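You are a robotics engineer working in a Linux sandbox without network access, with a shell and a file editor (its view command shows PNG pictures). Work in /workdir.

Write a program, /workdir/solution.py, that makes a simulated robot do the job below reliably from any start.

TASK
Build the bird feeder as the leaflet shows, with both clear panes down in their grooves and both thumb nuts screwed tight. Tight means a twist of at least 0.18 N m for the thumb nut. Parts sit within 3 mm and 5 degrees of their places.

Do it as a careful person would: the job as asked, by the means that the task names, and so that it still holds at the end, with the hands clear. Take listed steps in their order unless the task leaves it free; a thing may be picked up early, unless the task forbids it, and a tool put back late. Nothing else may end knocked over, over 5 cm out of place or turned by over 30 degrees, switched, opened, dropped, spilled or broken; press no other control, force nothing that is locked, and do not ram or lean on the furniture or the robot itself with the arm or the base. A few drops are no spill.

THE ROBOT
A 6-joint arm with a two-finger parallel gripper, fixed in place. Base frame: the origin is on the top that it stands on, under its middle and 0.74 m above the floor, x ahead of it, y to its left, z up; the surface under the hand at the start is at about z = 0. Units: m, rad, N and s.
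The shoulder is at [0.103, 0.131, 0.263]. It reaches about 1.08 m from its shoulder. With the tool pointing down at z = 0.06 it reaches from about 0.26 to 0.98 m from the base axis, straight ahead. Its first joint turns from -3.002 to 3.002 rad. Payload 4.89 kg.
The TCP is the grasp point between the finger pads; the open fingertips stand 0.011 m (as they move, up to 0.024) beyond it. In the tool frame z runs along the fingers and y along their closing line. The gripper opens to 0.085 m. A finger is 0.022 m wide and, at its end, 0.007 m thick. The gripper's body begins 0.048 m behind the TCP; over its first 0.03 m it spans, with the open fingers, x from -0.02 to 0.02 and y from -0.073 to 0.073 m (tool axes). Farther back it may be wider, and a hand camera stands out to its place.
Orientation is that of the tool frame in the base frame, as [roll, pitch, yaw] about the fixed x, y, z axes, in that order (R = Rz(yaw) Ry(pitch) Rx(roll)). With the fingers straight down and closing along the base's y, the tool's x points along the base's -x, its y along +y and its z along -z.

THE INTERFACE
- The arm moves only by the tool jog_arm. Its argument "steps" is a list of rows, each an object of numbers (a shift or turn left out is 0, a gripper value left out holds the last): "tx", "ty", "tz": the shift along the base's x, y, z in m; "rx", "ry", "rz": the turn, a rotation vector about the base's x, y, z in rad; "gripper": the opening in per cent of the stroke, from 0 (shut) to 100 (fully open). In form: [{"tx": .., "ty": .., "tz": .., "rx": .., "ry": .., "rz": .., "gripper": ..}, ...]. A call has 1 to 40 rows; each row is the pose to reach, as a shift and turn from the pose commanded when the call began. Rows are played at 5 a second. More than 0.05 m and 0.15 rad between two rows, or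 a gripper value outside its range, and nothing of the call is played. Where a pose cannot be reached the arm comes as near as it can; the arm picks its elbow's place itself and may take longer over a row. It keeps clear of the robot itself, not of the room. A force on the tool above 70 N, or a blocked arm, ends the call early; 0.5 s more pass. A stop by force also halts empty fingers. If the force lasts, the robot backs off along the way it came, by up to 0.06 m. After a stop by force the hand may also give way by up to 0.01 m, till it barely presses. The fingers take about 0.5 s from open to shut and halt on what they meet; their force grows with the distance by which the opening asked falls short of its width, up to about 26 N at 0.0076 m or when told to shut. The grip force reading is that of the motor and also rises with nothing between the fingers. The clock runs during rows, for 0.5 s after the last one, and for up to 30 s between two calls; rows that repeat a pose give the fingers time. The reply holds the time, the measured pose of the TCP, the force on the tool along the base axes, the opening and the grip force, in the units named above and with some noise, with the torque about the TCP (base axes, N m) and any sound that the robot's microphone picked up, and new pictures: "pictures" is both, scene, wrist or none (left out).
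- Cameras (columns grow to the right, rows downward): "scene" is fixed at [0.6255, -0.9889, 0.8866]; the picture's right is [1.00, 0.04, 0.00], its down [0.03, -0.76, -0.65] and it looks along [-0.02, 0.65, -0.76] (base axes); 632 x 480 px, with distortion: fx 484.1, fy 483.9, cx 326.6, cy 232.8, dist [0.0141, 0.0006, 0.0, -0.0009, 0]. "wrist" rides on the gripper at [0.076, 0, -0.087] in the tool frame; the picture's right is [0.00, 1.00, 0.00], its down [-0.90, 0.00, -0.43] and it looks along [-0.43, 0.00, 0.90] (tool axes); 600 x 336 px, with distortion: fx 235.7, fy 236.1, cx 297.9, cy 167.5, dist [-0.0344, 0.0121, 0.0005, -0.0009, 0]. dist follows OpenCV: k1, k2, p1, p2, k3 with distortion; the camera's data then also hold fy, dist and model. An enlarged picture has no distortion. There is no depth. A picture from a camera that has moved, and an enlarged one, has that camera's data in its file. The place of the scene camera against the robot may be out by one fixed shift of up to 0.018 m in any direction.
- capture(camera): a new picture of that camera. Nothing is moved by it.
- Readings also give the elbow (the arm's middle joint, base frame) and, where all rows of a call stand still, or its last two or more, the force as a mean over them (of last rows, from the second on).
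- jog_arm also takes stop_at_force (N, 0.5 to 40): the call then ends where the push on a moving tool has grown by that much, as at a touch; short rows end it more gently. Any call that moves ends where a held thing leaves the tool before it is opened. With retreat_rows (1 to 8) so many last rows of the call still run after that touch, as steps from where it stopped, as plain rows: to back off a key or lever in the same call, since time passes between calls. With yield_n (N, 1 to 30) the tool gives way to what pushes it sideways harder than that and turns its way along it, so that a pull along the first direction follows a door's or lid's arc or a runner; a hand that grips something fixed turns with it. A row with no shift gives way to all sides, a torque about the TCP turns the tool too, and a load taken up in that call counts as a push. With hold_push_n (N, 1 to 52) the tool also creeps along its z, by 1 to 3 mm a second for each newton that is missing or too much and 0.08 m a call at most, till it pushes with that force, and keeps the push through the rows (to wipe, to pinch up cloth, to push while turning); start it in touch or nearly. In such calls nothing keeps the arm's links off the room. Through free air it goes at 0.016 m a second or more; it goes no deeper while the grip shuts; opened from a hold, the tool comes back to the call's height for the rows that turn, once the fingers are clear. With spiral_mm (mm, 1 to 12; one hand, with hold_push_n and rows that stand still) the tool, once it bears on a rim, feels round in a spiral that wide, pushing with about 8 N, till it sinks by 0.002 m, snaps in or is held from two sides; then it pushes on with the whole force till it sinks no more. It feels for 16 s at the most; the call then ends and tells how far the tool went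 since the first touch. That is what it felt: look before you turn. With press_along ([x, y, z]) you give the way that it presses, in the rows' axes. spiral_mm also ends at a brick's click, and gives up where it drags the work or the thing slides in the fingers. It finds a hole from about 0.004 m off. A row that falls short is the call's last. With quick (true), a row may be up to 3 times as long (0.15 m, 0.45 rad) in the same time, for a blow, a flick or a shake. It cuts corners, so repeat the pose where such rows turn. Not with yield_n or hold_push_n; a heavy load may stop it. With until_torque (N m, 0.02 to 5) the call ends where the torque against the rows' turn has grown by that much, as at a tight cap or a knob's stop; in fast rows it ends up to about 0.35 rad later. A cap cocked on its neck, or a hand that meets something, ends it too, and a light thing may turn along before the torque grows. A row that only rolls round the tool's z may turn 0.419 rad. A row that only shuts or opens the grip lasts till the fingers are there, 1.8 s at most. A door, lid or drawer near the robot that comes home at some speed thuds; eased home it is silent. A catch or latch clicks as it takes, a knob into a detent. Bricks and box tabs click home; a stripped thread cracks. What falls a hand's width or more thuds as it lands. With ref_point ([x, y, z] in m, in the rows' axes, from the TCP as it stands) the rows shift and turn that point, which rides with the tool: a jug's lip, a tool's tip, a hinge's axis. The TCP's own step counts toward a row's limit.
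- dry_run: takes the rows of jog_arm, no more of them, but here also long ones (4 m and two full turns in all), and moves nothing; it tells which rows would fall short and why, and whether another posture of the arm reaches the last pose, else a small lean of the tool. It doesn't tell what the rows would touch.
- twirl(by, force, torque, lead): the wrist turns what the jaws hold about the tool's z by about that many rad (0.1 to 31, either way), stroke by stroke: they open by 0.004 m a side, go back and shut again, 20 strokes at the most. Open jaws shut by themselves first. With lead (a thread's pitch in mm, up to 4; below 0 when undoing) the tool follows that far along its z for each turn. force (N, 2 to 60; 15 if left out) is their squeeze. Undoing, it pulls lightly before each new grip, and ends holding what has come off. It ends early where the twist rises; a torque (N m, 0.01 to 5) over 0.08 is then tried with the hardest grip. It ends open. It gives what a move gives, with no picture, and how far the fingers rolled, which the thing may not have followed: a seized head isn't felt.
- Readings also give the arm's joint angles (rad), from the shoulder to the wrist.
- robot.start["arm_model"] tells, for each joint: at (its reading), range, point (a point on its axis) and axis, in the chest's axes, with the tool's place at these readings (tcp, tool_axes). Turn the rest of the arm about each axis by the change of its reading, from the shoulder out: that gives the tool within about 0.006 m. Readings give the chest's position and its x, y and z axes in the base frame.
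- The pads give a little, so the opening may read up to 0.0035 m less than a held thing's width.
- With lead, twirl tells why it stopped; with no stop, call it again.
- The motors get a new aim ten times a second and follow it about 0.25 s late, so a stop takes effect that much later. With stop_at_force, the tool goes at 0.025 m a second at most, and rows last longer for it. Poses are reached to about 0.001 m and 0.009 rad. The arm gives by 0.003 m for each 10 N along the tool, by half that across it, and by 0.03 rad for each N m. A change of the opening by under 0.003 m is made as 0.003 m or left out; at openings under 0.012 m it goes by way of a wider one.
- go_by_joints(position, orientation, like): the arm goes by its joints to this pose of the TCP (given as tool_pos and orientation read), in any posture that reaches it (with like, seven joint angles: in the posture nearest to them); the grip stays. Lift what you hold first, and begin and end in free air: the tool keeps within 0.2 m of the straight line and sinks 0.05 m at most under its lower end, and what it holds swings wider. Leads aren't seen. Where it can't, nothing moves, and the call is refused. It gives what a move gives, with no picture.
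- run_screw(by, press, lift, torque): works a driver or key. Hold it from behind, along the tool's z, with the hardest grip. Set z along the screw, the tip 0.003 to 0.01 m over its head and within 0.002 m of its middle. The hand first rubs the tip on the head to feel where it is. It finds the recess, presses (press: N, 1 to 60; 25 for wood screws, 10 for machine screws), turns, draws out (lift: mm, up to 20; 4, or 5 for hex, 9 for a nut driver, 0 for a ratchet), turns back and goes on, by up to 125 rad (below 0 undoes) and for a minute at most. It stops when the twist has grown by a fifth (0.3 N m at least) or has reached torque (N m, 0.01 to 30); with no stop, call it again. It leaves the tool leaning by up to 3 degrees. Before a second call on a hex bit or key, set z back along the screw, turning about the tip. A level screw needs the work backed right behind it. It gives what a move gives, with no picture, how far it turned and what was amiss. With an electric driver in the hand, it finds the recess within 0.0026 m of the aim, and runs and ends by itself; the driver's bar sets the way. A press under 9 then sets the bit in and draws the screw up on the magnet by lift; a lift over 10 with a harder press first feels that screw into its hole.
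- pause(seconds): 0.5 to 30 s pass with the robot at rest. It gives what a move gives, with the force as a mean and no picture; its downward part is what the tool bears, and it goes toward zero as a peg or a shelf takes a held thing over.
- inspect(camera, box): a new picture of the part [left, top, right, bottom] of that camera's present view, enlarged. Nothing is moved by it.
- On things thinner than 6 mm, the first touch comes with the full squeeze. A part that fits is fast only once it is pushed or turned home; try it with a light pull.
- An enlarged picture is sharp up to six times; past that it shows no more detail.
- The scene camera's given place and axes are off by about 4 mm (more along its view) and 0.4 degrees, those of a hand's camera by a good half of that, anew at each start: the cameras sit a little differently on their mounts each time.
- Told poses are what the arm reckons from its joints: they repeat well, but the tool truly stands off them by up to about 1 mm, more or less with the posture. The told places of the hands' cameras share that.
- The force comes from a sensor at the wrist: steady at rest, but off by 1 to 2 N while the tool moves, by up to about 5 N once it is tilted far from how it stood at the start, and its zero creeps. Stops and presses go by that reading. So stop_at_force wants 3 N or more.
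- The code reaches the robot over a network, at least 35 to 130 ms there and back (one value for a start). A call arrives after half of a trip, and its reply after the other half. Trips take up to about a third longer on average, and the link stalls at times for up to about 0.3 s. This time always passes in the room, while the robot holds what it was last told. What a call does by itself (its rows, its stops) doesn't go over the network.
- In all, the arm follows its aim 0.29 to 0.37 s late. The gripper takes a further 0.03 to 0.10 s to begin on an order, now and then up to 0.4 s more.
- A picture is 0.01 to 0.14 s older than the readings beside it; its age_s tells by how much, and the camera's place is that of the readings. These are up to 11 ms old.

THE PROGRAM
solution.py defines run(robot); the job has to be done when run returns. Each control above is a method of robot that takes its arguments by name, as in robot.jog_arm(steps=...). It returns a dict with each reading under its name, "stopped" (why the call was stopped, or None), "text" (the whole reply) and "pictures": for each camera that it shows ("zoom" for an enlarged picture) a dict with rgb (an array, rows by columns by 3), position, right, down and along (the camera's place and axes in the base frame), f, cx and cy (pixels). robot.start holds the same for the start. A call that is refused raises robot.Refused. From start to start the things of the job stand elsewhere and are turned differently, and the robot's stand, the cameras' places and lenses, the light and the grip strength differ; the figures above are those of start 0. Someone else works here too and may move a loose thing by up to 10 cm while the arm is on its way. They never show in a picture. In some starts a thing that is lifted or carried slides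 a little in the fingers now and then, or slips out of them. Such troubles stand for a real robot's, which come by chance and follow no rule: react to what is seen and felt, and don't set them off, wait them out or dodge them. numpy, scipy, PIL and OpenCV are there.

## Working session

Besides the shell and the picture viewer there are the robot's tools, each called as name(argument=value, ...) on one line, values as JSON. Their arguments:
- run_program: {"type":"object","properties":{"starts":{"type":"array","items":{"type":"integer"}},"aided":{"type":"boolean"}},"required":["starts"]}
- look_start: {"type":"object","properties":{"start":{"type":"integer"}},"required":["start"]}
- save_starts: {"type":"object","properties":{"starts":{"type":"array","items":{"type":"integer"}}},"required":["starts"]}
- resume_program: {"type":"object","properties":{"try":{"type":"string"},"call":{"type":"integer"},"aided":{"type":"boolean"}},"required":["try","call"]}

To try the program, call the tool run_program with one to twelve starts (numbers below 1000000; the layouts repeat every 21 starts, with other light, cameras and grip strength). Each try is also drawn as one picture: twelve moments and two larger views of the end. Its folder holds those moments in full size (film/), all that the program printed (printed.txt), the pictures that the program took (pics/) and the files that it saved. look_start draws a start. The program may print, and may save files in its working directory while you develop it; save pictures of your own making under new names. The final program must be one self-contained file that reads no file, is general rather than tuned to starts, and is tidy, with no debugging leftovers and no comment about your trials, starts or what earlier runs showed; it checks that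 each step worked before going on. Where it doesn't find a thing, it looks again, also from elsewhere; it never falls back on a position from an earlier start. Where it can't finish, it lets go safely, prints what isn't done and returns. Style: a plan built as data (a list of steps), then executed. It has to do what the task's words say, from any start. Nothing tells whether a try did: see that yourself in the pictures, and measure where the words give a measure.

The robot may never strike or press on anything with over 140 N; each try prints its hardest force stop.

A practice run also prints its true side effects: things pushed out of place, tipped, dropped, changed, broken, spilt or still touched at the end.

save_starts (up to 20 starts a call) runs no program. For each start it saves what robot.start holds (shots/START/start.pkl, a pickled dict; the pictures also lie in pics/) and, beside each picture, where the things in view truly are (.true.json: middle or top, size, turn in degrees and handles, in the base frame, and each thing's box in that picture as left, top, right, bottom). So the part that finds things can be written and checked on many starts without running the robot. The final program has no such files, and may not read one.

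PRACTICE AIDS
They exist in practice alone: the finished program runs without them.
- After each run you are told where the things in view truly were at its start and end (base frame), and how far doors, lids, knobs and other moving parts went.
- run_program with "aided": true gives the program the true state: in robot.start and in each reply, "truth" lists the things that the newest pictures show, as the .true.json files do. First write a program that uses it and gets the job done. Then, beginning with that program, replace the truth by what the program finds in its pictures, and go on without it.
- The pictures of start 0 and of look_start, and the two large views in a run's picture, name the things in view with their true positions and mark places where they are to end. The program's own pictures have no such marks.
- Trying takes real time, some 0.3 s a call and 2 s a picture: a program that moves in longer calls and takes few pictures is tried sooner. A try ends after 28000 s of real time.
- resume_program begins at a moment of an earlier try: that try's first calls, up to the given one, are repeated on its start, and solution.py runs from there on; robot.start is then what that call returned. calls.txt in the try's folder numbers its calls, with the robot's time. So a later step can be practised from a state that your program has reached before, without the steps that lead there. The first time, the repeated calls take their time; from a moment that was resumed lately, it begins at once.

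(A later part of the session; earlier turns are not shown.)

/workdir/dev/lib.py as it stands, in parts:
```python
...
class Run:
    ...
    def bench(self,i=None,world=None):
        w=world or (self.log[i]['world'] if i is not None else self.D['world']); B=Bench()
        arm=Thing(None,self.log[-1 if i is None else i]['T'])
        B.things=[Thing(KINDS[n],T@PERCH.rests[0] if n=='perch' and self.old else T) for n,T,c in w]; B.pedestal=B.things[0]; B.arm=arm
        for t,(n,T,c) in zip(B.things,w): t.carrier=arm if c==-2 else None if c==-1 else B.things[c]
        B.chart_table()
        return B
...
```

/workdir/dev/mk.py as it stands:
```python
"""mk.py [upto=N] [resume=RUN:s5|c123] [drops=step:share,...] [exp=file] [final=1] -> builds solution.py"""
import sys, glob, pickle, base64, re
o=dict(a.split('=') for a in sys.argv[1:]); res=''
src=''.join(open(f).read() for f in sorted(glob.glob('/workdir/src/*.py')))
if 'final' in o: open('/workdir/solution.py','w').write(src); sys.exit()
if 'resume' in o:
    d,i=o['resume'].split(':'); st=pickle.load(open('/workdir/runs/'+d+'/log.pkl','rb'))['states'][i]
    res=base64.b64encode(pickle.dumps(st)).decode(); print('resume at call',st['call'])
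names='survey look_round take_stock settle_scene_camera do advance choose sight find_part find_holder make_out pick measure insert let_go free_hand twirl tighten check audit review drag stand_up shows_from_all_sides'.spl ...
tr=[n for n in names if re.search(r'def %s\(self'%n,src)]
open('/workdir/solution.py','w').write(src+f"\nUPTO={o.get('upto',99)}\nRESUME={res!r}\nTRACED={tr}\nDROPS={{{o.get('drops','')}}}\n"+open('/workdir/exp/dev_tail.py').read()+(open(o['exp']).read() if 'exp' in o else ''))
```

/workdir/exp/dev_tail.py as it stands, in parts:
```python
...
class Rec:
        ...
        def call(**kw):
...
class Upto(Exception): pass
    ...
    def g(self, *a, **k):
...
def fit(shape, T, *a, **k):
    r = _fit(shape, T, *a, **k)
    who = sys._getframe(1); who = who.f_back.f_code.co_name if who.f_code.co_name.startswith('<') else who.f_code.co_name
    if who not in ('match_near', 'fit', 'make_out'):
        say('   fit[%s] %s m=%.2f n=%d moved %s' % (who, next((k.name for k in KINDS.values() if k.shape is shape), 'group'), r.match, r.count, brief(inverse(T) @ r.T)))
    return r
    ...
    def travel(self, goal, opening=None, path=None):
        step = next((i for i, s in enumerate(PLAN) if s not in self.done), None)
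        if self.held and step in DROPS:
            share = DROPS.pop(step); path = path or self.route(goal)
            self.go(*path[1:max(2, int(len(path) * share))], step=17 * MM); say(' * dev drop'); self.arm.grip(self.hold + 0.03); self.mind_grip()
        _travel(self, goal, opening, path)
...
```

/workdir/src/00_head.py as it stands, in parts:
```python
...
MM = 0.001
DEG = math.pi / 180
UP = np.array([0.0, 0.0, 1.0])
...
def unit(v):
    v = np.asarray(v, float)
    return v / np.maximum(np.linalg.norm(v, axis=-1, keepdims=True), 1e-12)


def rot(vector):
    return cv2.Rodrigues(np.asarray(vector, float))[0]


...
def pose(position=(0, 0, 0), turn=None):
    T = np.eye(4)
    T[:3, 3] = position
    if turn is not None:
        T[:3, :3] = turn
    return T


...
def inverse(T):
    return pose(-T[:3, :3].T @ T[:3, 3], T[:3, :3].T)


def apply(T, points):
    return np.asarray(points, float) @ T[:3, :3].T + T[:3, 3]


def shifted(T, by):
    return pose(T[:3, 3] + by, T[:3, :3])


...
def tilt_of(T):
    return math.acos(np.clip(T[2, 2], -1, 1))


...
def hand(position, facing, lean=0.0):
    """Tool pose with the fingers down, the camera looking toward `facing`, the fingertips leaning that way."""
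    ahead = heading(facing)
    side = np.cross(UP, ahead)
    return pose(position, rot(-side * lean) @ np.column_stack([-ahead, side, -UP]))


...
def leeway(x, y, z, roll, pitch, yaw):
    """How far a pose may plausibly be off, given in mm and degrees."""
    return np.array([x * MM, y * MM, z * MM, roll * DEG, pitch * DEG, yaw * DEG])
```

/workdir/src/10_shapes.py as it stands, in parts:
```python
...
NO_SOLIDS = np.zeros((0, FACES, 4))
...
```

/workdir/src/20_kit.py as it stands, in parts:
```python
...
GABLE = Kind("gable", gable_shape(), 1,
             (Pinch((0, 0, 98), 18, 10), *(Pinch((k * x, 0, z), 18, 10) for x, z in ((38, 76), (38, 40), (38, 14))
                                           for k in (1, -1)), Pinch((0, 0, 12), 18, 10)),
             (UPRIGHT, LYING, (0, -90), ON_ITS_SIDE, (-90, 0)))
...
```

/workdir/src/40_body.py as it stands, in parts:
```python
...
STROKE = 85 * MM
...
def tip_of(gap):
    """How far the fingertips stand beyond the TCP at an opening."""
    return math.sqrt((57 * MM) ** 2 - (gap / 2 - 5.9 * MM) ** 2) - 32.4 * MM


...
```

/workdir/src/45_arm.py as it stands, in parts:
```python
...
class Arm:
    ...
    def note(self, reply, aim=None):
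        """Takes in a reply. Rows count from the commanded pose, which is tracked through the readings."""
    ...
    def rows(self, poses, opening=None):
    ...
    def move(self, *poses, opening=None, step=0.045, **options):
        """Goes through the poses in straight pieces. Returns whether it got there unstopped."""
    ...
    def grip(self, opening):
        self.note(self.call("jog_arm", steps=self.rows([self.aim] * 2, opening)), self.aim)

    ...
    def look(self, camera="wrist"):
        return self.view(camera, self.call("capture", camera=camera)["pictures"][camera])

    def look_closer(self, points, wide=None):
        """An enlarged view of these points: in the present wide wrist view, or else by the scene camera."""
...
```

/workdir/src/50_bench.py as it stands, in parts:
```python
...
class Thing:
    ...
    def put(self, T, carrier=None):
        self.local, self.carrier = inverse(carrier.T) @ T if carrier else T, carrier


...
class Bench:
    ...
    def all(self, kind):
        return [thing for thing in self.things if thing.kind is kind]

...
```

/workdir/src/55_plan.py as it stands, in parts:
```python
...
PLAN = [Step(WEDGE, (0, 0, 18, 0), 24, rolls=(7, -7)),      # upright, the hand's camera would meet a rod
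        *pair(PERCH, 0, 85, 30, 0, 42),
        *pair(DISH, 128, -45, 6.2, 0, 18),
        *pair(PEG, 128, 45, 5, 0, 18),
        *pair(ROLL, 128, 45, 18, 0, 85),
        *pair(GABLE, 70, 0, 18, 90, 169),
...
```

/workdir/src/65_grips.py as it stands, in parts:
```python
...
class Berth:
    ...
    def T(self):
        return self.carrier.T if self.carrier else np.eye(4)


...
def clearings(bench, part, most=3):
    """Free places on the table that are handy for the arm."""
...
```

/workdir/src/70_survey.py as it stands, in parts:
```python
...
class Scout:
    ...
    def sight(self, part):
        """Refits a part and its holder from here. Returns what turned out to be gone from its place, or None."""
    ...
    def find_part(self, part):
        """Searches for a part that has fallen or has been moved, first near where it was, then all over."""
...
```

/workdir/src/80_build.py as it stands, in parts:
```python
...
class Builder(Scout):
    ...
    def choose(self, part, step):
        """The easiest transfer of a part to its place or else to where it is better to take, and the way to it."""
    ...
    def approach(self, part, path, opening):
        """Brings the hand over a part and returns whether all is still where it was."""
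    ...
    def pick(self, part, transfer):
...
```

View /workdir/dev/o.png

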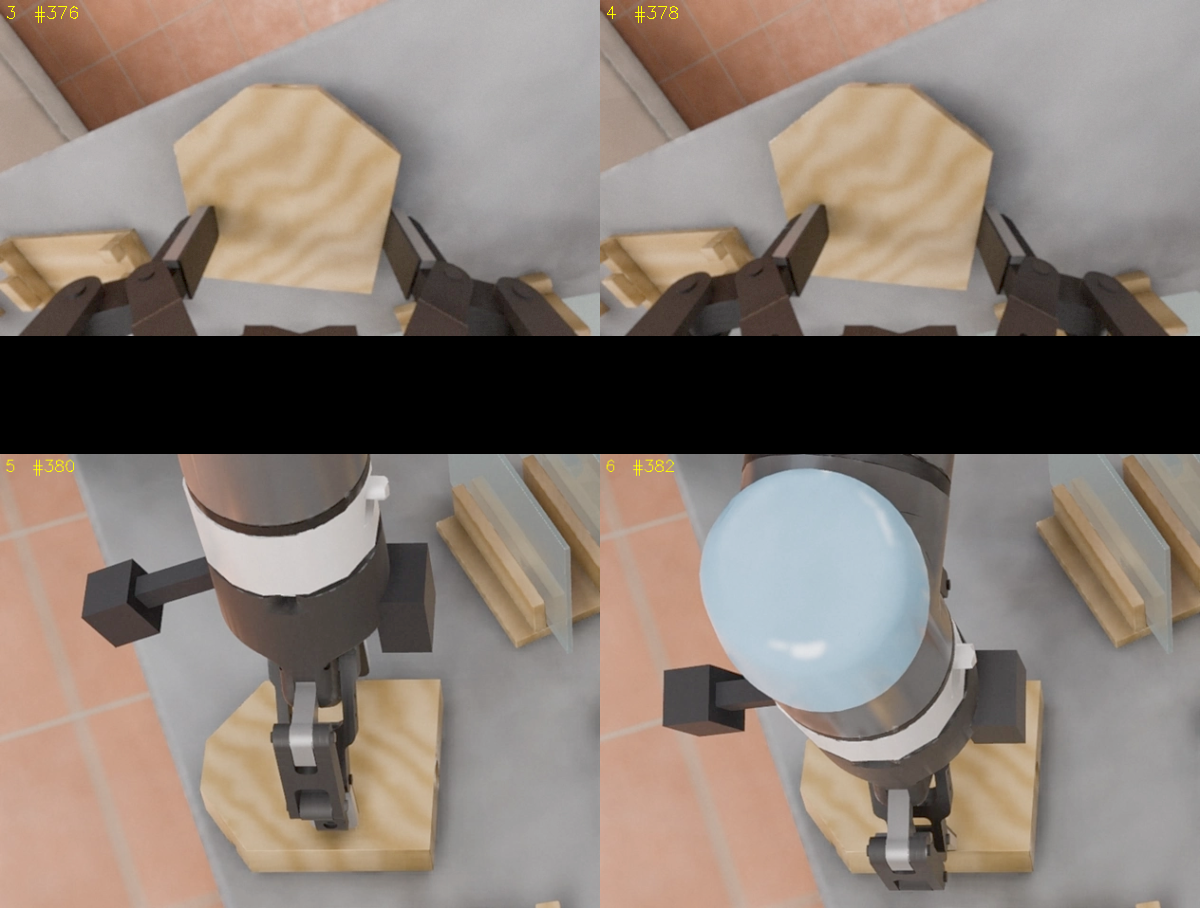

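```bash
cd /workdir; cat > exp/x_tip.py <<'E'

def experiment(b):
    arm = b.arm
    part = b.parts[PLAN[9]]
    def plan(side, flip, h):
        u = unit(part.T[:3, 0] * side * [1, 1, 0]); w = np.cross(UP, u)
        E = pose(apply(part.T, np.array([-50 * side, 0, 45]) * MM) * [1, 1, 0], np.column_stack([u, w, UP]))
        k = math.asin((18 - h) / 85)
        R = rot((0, k, 0)) @ np.column_stack([(0, flip, 0), (flip, 0, 0), (0, 0, -1)])
        return E, pose(np.array([100, 0, h]) * MM - R @ (0, flip * STROKE / 2, tip_of(STROKE)), R)
    def at(E, H, a, gap, flip, bias, sink=0):
        keep = pose((0, flip * (STROKE - gap) / 2, tip_of(STROKE) - tip_of(gap)))
        return E @ pose((-bias * MM, 0, -sink * MM), rot((0, -a * DEG, 0))) @ H @ keep
    def tilt(E, a):
        v = [arm.look()]
        fits = [fit(GABLE.shape, shifted(E @ pose(turn=rot((0, -k * DEG, 0))) @ inverse(E) @ part.T, -E[:3, 0] * s * MM), v, leeway(3, 3, 3, 2, 2, 2), 3 * MM, NO_SOLIDS, pose(part.place)) for k in (0, a / 2, a) for s in (0, 6)]
        f = max(fits, key=lambda f: f.match)
        return round(math.asin(abs(f.T[2, 0])) / DEG, 1)
    side, flip = 1, 1
    for h, press, gaps, bias in ((10, 5, (82, 82, 82, 82, 82), 0.0), (10, 5, (85, 82, 79, 79, 79), 0.3), (7, 8, (85, 82, 79, 76, 76), 0.6), (12, 5, (85, 85, 85, 85, 85), 1.0)):
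        E, H = plan(side, flip, h); over = shifted(E @ H, UP * 0.05)
        b.travel(over, STROKE); b.sight(part)
        E, H = plan(side, flip, h); u = E[:3, 0]
        arm.move(shifted(E @ H, u * 5 * MM + UP * 3 * MM), step=5 * MM, stop_at_force=6)
        E = shifted(E, -u * 2 * MM); part.put(shifted(part.T, -u * 2 * MM))
        arm.move(shifted(E @ H, UP * 3 * MM), step=2 * MM, stop_at_force=6)
        arm.move(shifted(E @ H, -UP * press * MM), step=1 * MM)
        out = [(arm.force.round(1).tolist(), round(arm.gap / MM, 1))]
        for a, gap in zip((0, 4, 8, 14, 22), gaps):
            arm.move(at(E, H, a, gap * MM, flip, bias * a, press), opening=gap * MM, step=2 * MM)
            out.append((a, tilt(E, a), round(arm.force @ u, 1), round(arm.force[2], 1), round(arm.gap / MM, 1)))
        print(h, press, gaps, bias, [tuple(float(x) if np.isscalar(x) else x for x in o) for o in out])
        arm.move(at(E, H, 0, gap * MM, flip, bias * 22 - 3, -3), opening=STROKE, step=3 * MM); arm.move(shifted(arm.aim, UP * 0.05))
        part.put(shifted(part.T, -u * bias * 12 * MM))
        if b.sight(part): b.find_part(part)
E
python3 dev/mk.py resume=029_start73:c365 exp=exp/x_tip.py
```

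```text
resume at call 365
```

resume_program(try="029_start73", call=365, aided=true)

```text
start 73: the program ran to its end; ended at 678 s after 92 calls; force stops 0; side effects: none; picture: runs/032_start73/film.png
truly, at the start (base frame, m): feeder floor middle [0.552, -0.271, 0.085], turned -47.0 degrees; gable middle [0.351, -0.098, 0.061], turned -127.0 degrees; hopper pane middle [0.298, -0.169, 0.044], turned -37.0 degrees; perch middle [0.389, -0.431, 0.02], turned -57.0 degrees; suet peg middle [0.477, -0.56, 0.045], turned -52.0 degrees; suet roll middle [0.667, -0.546, 0.023], turned -82.0 degrees; water dish middle [0.331, 0.079, 0.017], turned -149.0 degrees; sealing washer middle [0.78, -0.692, 0.005], turned 106.0 degrees; gable middle [0.385, -0.052, 0.061], turned -127.0 degrees; hopper pane middle [0.322, -0.137, 0.044], turned -37.0 degrees; perch middle [0.426, -0.407, 0.02], turned -57.0 degrees; suet peg middle [0.514, -0.53, 0.045], turned -52.0 degrees; suet roll middle [0.568, -0.624, 0.023], turned -158.0 degrees; water dish middle [0.184, -0.187, 0.017], turned -7.0 degrees; sealing washer middle [0.714, -0.648, 0.005], turned 19.0 degrees; seed wedge middle [0.285, -0.273, 0.013], turned -36.0 degrees
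truly, at the end (base frame, m): feeder floor middle [0.552, -0.271, 0.085], turned -47.0 degrees; gable middle [0.287, -0.356, 0.009], turned -148.0 degrees; hopper pane middle [0.298, -0.169, 0.044], turned -37.0 degrees; perch middle [0.49, -0.328, 0.036], turned -47.0 degrees; suet peg middle [0.432, -0.207, 0.046], turned -30.0 degrees; suet roll middle [0.672, -0.334, 0.041], turned -74.0 degrees; water dish middle [0.497, -0.146, 0.023], turned 171.0 degrees; sealing washer middle [0.78, -0.692, 0.005], turned 106.0 degrees; gable middle [0.385, -0.052, 0.061], turned -127.0 degrees; hopper pane middle [0.322, -0.137, 0.044], turned -37.0 degrees; perch middle [0.614, -0.213, 0.036], turned -47.0 degrees; suet peg middle [0.671, -0.334, 0.046], turned 78.0 degrees; suet roll middle [0.432, -0.207, 0.041], turned -146.0 degrees; water dish middle [0.605, -0.395, 0.023], turned -22.0 degrees; sealing washer middle [0.714, -0.648, 0.005], turned 19.0 degrees; seed wedge middle [0.551, -0.271, 0.031], turned 133.0 degrees
10 5 (82, 82, 82, 82, 82) 0.0 [([-0.6, 2.2, 7.4], 85.7), (0.0, 0.2, 1.1, 2.2, 79.6), (4.0, 0.1, -0.5, 6.7, 83.6), (8.0, 0.0, 0.1, 3.7, 83.3), (14.0, 0.0, 0.3, 1.7, 83.3), (22.0, 0.1, 0.4, 1.0, 83.0)]
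10 5 (85, 82, 79, 79, 79) 0.3 [([0.5, 1.5, 10.3], 86.0), (0.0, 0.2, -0.1, 8.5, 86.0), (4.0, 0.8, 3.7, 9.7, 81.3), (8.0, 0.5, -0.0, -0.2, 79.6), (14.0, 0.2, 0.3, 2.4, 79.6), (22.0, 12.0, -0.1, 1.8, 79.6)]
7 8 (85, 82, 79, 76, 76) 0.6 [([-0.3, 3.8, 18.0], 86.7), (0.0, 0.3, 2.1, 12.9, 86.7), (4.0, 0.3, 0.8, 2.3, 83.0), (8.0, 7.1, -2.3, 8.1, 81.3), (14.0, 0.1, -0.3, 0.1, 77.5), (22.0, 12.1, 0.4, 1.5, 77.5)]
12 5 (85, 85, 85, 85, 85) 1.0 [([-0.1, 0.5, 5.5], 86.0), (0.0, 0.2, 1.3, 8.0, 86.0), (4.0, 0.3, 2.1, 6.7, 86.0), (8.0, 4.2, 2.4, 7.4, 86.0), (14.0, 0.5, 0.5, 1.7, 85.7), (22.0, 21.3, -0.3, 0.3, 85.3)]
left [9, 10, 11, 12, 13, 14, 15, 16, 17] t=678
```

```bash
cd /workdir; python3 - <<'E'
s=open('exp/x_tip.py').read()
i=s.index("    side, flip = 1, 1")
s=s[:i]+'''    side, flip = 1, 1
    for h, P, gap, bias in ((9, 20, 78, 0.3), (9, 20, 76, 0.0), (9, 12, 79, 0.3), (9, 30, 74, 0.3)):
        E, H = plan(side, flip, h); over = shifted(E @ H, UP * 0.05)
        b.travel(over, STROKE); b.sight(part)
        E, H = plan(side, flip, h); u = E[:3, 0]
        arm.move(shifted(E @ H, u * 5 * MM + UP * 3 * MM), step=5 * MM, stop_at_force=6)
        E = shifted(E, -u * 2 * MM); part.put(shifted(part.T, -u * 2 * MM))
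        arm.move(shifted(E @ H, UP * 3 * MM), step=2 * MM, stop_at_force=6)
        arm.move(shifted(E @ H, -UP * 3 * MM), step=1 * MM)
        arm.press(P, [arm.aim] * 6)
        out = [(arm.force.round(1).tolist(), round(arm.gap / MM, 1), round((arm.T - E @ H)[2, 3] / MM, 1))]
        arm.note(arm.call("jog_arm", steps=arm.rows([arm.aim] * 4, gap * MM), hold_push_n=P, press_along=[0.0, 0.0, -1.0]))
        out += [(arm.force.round(1).tolist(), round(arm.gap / MM, 1), round((arm.T - E @ H)[2, 3] / MM, 1))]
        a0 = 0
        for a in (6, 14, 26, 44):
            F = shifted(E, -u * bias * min(a0, 20) * MM)
            start = arm.aim
            arm.press(P, [shifted(F @ pose(turn=rot((0, -k * DEG, 0))) @ inverse(F) @ start, -u * bias * (min(a0 + k, 20) - min(a0, 20)) * MM) for k in np.arange(1, a - a0 + 1)])
            out.append((a, tilt(E, a), round(arm.force @ u, 1), round(arm.force[2], 1), round(arm.gap / MM, 1), round(math.degrees(tilt_of(arm.T)), 1))); a0 = a
            arm.look_closer(np.vstack([part.skin, part.skin + UP * 0.1]))
            if arm.stopped or a > 10 and out[-1][1] < 3: break
        print(h, P, gap, bias, [tuple(float(x) if np.isscalar(x) else x for x in o) for o in out], arm.stopped)
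        arm.move(at(E, H, 0, gap * MM, flip, bias * 20, -2), step=3 * MM); arm.grip(STROKE); arm.move(shifted(arm.aim, UP * 0.05))
        part.put(shifted(part.T, -u * bias * 12 * MM))
        if b.sight(part): b.find_part(part)
'''
open('exp/x_tip.py','w').write(s)
E
python3 dev/mk.py resume=029_start73:c365 exp=exp/x_tip.py
```

```text
resume at call 365
```

resume_program(try="029_start73", call=365, aided=true)

```text
start 73: the program ran to its end; ended at 683 s after 91 calls; force stops 2, the hardest at 70 N; side effects: none; picture: runs/033_start73/film.png
truly, at the start (base frame, m): feeder floor middle [0.552, -0.271, 0.085], turned -47.0 degrees; gable middle [0.351, -0.098, 0.061], turned -127.0 degrees; hopper pane middle [0.298, -0.169, 0.044], turned -37.0 degrees; perch middle [0.389, -0.431, 0.02], turned -57.0 degrees; suet peg middle [0.477, -0.56, 0.045], turned -52.0 degrees; suet roll middle [0.667, -0.546, 0.023], turned -82.0 degrees; water dish middle [0.331, 0.079, 0.017], turned -149.0 degrees; sealing washer middle [0.78, -0.692, 0.005], turned 106.0 degrees; gable middle [0.385, -0.052, 0.061], turned -127.0 degrees; hopper pane middle [0.322, -0.137, 0.044], turned -37.0 degrees; perch middle [0.426, -0.407, 0.02], turned -57.0 degrees; suet peg middle [0.514, -0.53, 0.045], turned -52.0 degrees; suet roll middle [0.568, -0.624, 0.023], turned -158.0 degrees; water dish middle [0.184, -0.187, 0.017], turned -7.0 degrees; sealing washer middle [0.714, -0.648, 0.005], turned 19.0 degrees; seed wedge middle [0.285, -0.273, 0.013], turned -36.0 degrees
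truly, at the end (base frame, m): feeder floor middle [0.552, -0.271, 0.085], turned -47.0 degrees; gable middle [0.297, -0.384, 0.009], turned 33.0 degrees; hopper pane middle [0.298, -0.169, 0.044], turned -37.0 degrees; perch middle [0.49, -0.328, 0.036], turned -47.0 degrees; suet peg middle [0.432, -0.207, 0.046], turned -30.0 degrees; suet roll middle [0.672, -0.334, 0.041], turned -74.0 degrees; water dish middle [0.497, -0.146, 0.023], turned 171.0 degrees; sealing washer middle [0.78, -0.692, 0.005], turned 106.0 degrees; gable middle [0.385, -0.052, 0.061], turned -127.0 degrees; hopper pane middle [0.322, -0.137, 0.044], turned -37.0 degrees; perch middle [0.614, -0.213, 0.036], turned -47.0 degrees; suet peg middle [0.671, -0.334, 0.046], turned 78.0 degrees; suet roll middle [0.432, -0.207, 0.041], turned -146.0 degrees; water dish middle [0.605, -0.395, 0.023], turned -22.0 degrees; sealing washer middle [0.714, -0.648, 0.005], turned 19.0 degrees; seed wedge middle [0.551, -0.271, 0.031], turned 133.0 degrees
9 20 78 0.3 [([-0.8, 4.3, 19.6], 86.4, -3.3), ([-0.7, 4.2, 8.6], 77.5, 0.5), (6.0, 0.3, 0.1, 16.0, 82.3, 176.2), (14.0, 12.2, 1.2, 3.1, 80.2, 176.0)] stopped in row 8: the held thing left the tool; the commanded pose is now the measured one
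9 20 76 0.0 [([0.2, 2.6, 18.3], 86.4, -3.0), ([-1.5, 4.9, 21.3], 78.9, -0.3), (6.0, 0.6, 4.5, 19.5, 80.9, 177.4), (14.0, 0.2, 0.8, 1.9, 77.5, 175.4)] stopped in row 8: the held thing left the tool; the commanded pose is now the measured one
9 12 79 0.3 [([0.0, 1.4, 9.3], 86.4, -2.7), ([0.2, 2.3, 9.4], 79.9, 0.4), (6.0, 0.0, -2.1, 8.0, 81.3, 178.3), (14.0, 15.2, -2.0, 4.5, 81.6, 173.2), (26.0, 0.0, 1.6, 8.8, 79.6, 161.6)] False
9 30 74 0.3 [([-1.3, 5.6, 29.2], 86.4, -3.5), ([-1.7, 7.3, 29.9], 80.2, -1.6), (6.0, 0.2, 1.8, 28.1, 81.3, 177.0), (14.0, 0.1, -0.3, 3.2, 66.3, 175.4)] stopped in row 8: the force on the tool passed its limit at 70 N (the readings are from after the stop); the commanded pose is now the measured one
left [9, 10, 11, 12, 13, 14, 15, 16, 17] t=682
```

```bash
cd /workdir; cat > exp/x_mu.py <<'E'

def experiment(b):
    arm = b.arm
    part = b.parts[PLAN[9]]
    place = next(clearings(b.bench, part))
    H = hand(place + UP * (tip_of(0) + 0.03), math.atan2(place[1], place[0]))
    b.travel(H, 0.0); arm.move(shifted(H, -UP * 0.029), step=3 * MM)
    for way in (H[:3, 0], H[:3, 1]):
        arm.press(20, [arm.aim] * 6)
        for k in range(3):
            arm.press(20, [shifted(arm.aim, way * i * 1.0 * MM) for i in range(1, 7)]); print('table', (arm.force @ arm.T[:3, :3]).round(1))
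    arm.move(shifted(arm.aim, UP * 0.05))
    other = next(g for g in b.bench.all(GABLE) if g.carrier)
    transfer, path = b.choose(other, PLAN[10])
    b.approach(other, path, transfer.pick.opening); b.pick(other, transfer)
    for k in range(8):
        r = arm.note(arm.call('jog_arm', steps=arm.rows([shifted(arm.aim, -UP * i * MM) for i in (1, 2, 2)])), shifted(arm.aim, -UP * 2 * MM))
        print('push', round(arm.T[2, 3] / MM, 1), arm.force.round(1), r['gripper_force'], arm.stopped)
        if arm.stopped: break
    arm.grip(0.04)
E
python3 dev/mk.py resume=029_start73:c365 exp=exp/x_mu.py
```

```text
resume at call 365
```

resume_program(try="029_start73", call=365, aided=true)

```text
start 73: the program ran to its end; ended at 618 s after 25 calls; force stops 0; side effects: none; picture: runs/034_start73/film.png
truly, at the start (base frame, m): feeder floor middle [0.552, -0.271, 0.085], turned -47.0 degrees; gable middle [0.351, -0.098, 0.061], turned -127.0 degrees; hopper pane middle [0.298, -0.169, 0.044], turned -37.0 degrees; perch middle [0.389, -0.431, 0.02], turned -57.0 degrees; suet peg middle [0.477, -0.56, 0.045], turned -52.0 degrees; suet roll middle [0.667, -0.546, 0.023], turned -82.0 degrees; water dish middle [0.331, 0.079, 0.017], turned -149.0 degrees; sealing washer middle [0.78, -0.692, 0.005], turned 106.0 degrees; gable middle [0.385, -0.052, 0.061], turned -127.0 degrees; hopper pane middle [0.322, -0.137, 0.044], turned -37.0 degrees; perch middle [0.426, -0.407, 0.02], turned -57.0 degrees; suet peg middle [0.514, -0.53, 0.045], turned -52.0 degrees; suet roll middle [0.568, -0.624, 0.023], turned -158.0 degrees; water dish middle [0.184, -0.187, 0.017], turned -7.0 degrees; sealing washer middle [0.714, -0.648, 0.005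], turned 19.0 degrees; seed wedge middle [0.285, -0.273, 0.013], turned -36.0 degrees
truly, at the end (base frame, m): feeder floor middle [0.552, -0.271, 0.085], turned -47.0 degrees; gable middle [0.267, -0.29, 0.009], turned -154.0 degrees; hopper pane middle [0.298, -0.169, 0.044], turned -37.0 degrees; perch middle [0.49, -0.328, 0.036], turned -47.0 degrees; suet peg middle [0.432, -0.207, 0.046], turned -30.0 degrees; suet roll middle [0.672, -0.334, 0.041], turned -74.0 degrees; water dish middle [0.497, -0.146, 0.023], turned 171.0 degrees; sealing washer middle [0.78, -0.692, 0.005], turned 106.0 degrees; gable middle [0.386, -0.053, 0.061], turned -127.0 degrees; hopper pane middle [0.322, -0.137, 0.044], turned -37.0 degrees; perch middle [0.614, -0.213, 0.036], turned -47.0 degrees; suet peg middle [0.671, -0.334, 0.046], turned 78.0 degrees; suet roll middle [0.432, -0.207, 0.041], turned -146.0 degrees; water dish middle [0.605, -0.395, 0.023], turned -22.0 degrees; sealing washer middle [0.714, -0.648, 0.005], turned 19.0 degrees; seed wedge middle [0.551, -0.271, 0.031], turned 133.0 degrees
table [ -8.    2.3 -19. ]
table [ -2.    1.5 -20.4]
table [ -8.   -0.1 -17.7]
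table [ -0.4  -5.7 -19.4]
table [  1.2  -8.4 -18.9]
table [  0.8  -3.5 -20.1]
push 118.8 [-1.3  0.2  6.1] 41.5 False
push 118.8 [-2.5  1.1 12.3] 41.8 False
push 118.7 [-4.   1.9 19. ] 41.7 it fell short of its aim
left [9, 10, 11, 12, 13, 14, 15, 16, 17] t=618
```

```bash
cd /workdir; ls; wc -l src/*.py
```

```text
dev
exp
pics
runs
shots
solution.py
src
src_019
src_v1
start0
   127 src/00_head.py
   185 src/10_shapes.py
   158 src/20_kit.py
   235 src/30_views.py
   171 src/35_search.py
    93 src/40_body.py
    93 src/45_arm.py
   155 src/50_bench.py
    51 src/55_plan.py
    70 src/60_routes.py
   165 src/65_grips.py
    57 src/67_shifts.py
   308 src/70_survey.py
   384 src/80_build.py
  2252 total
```

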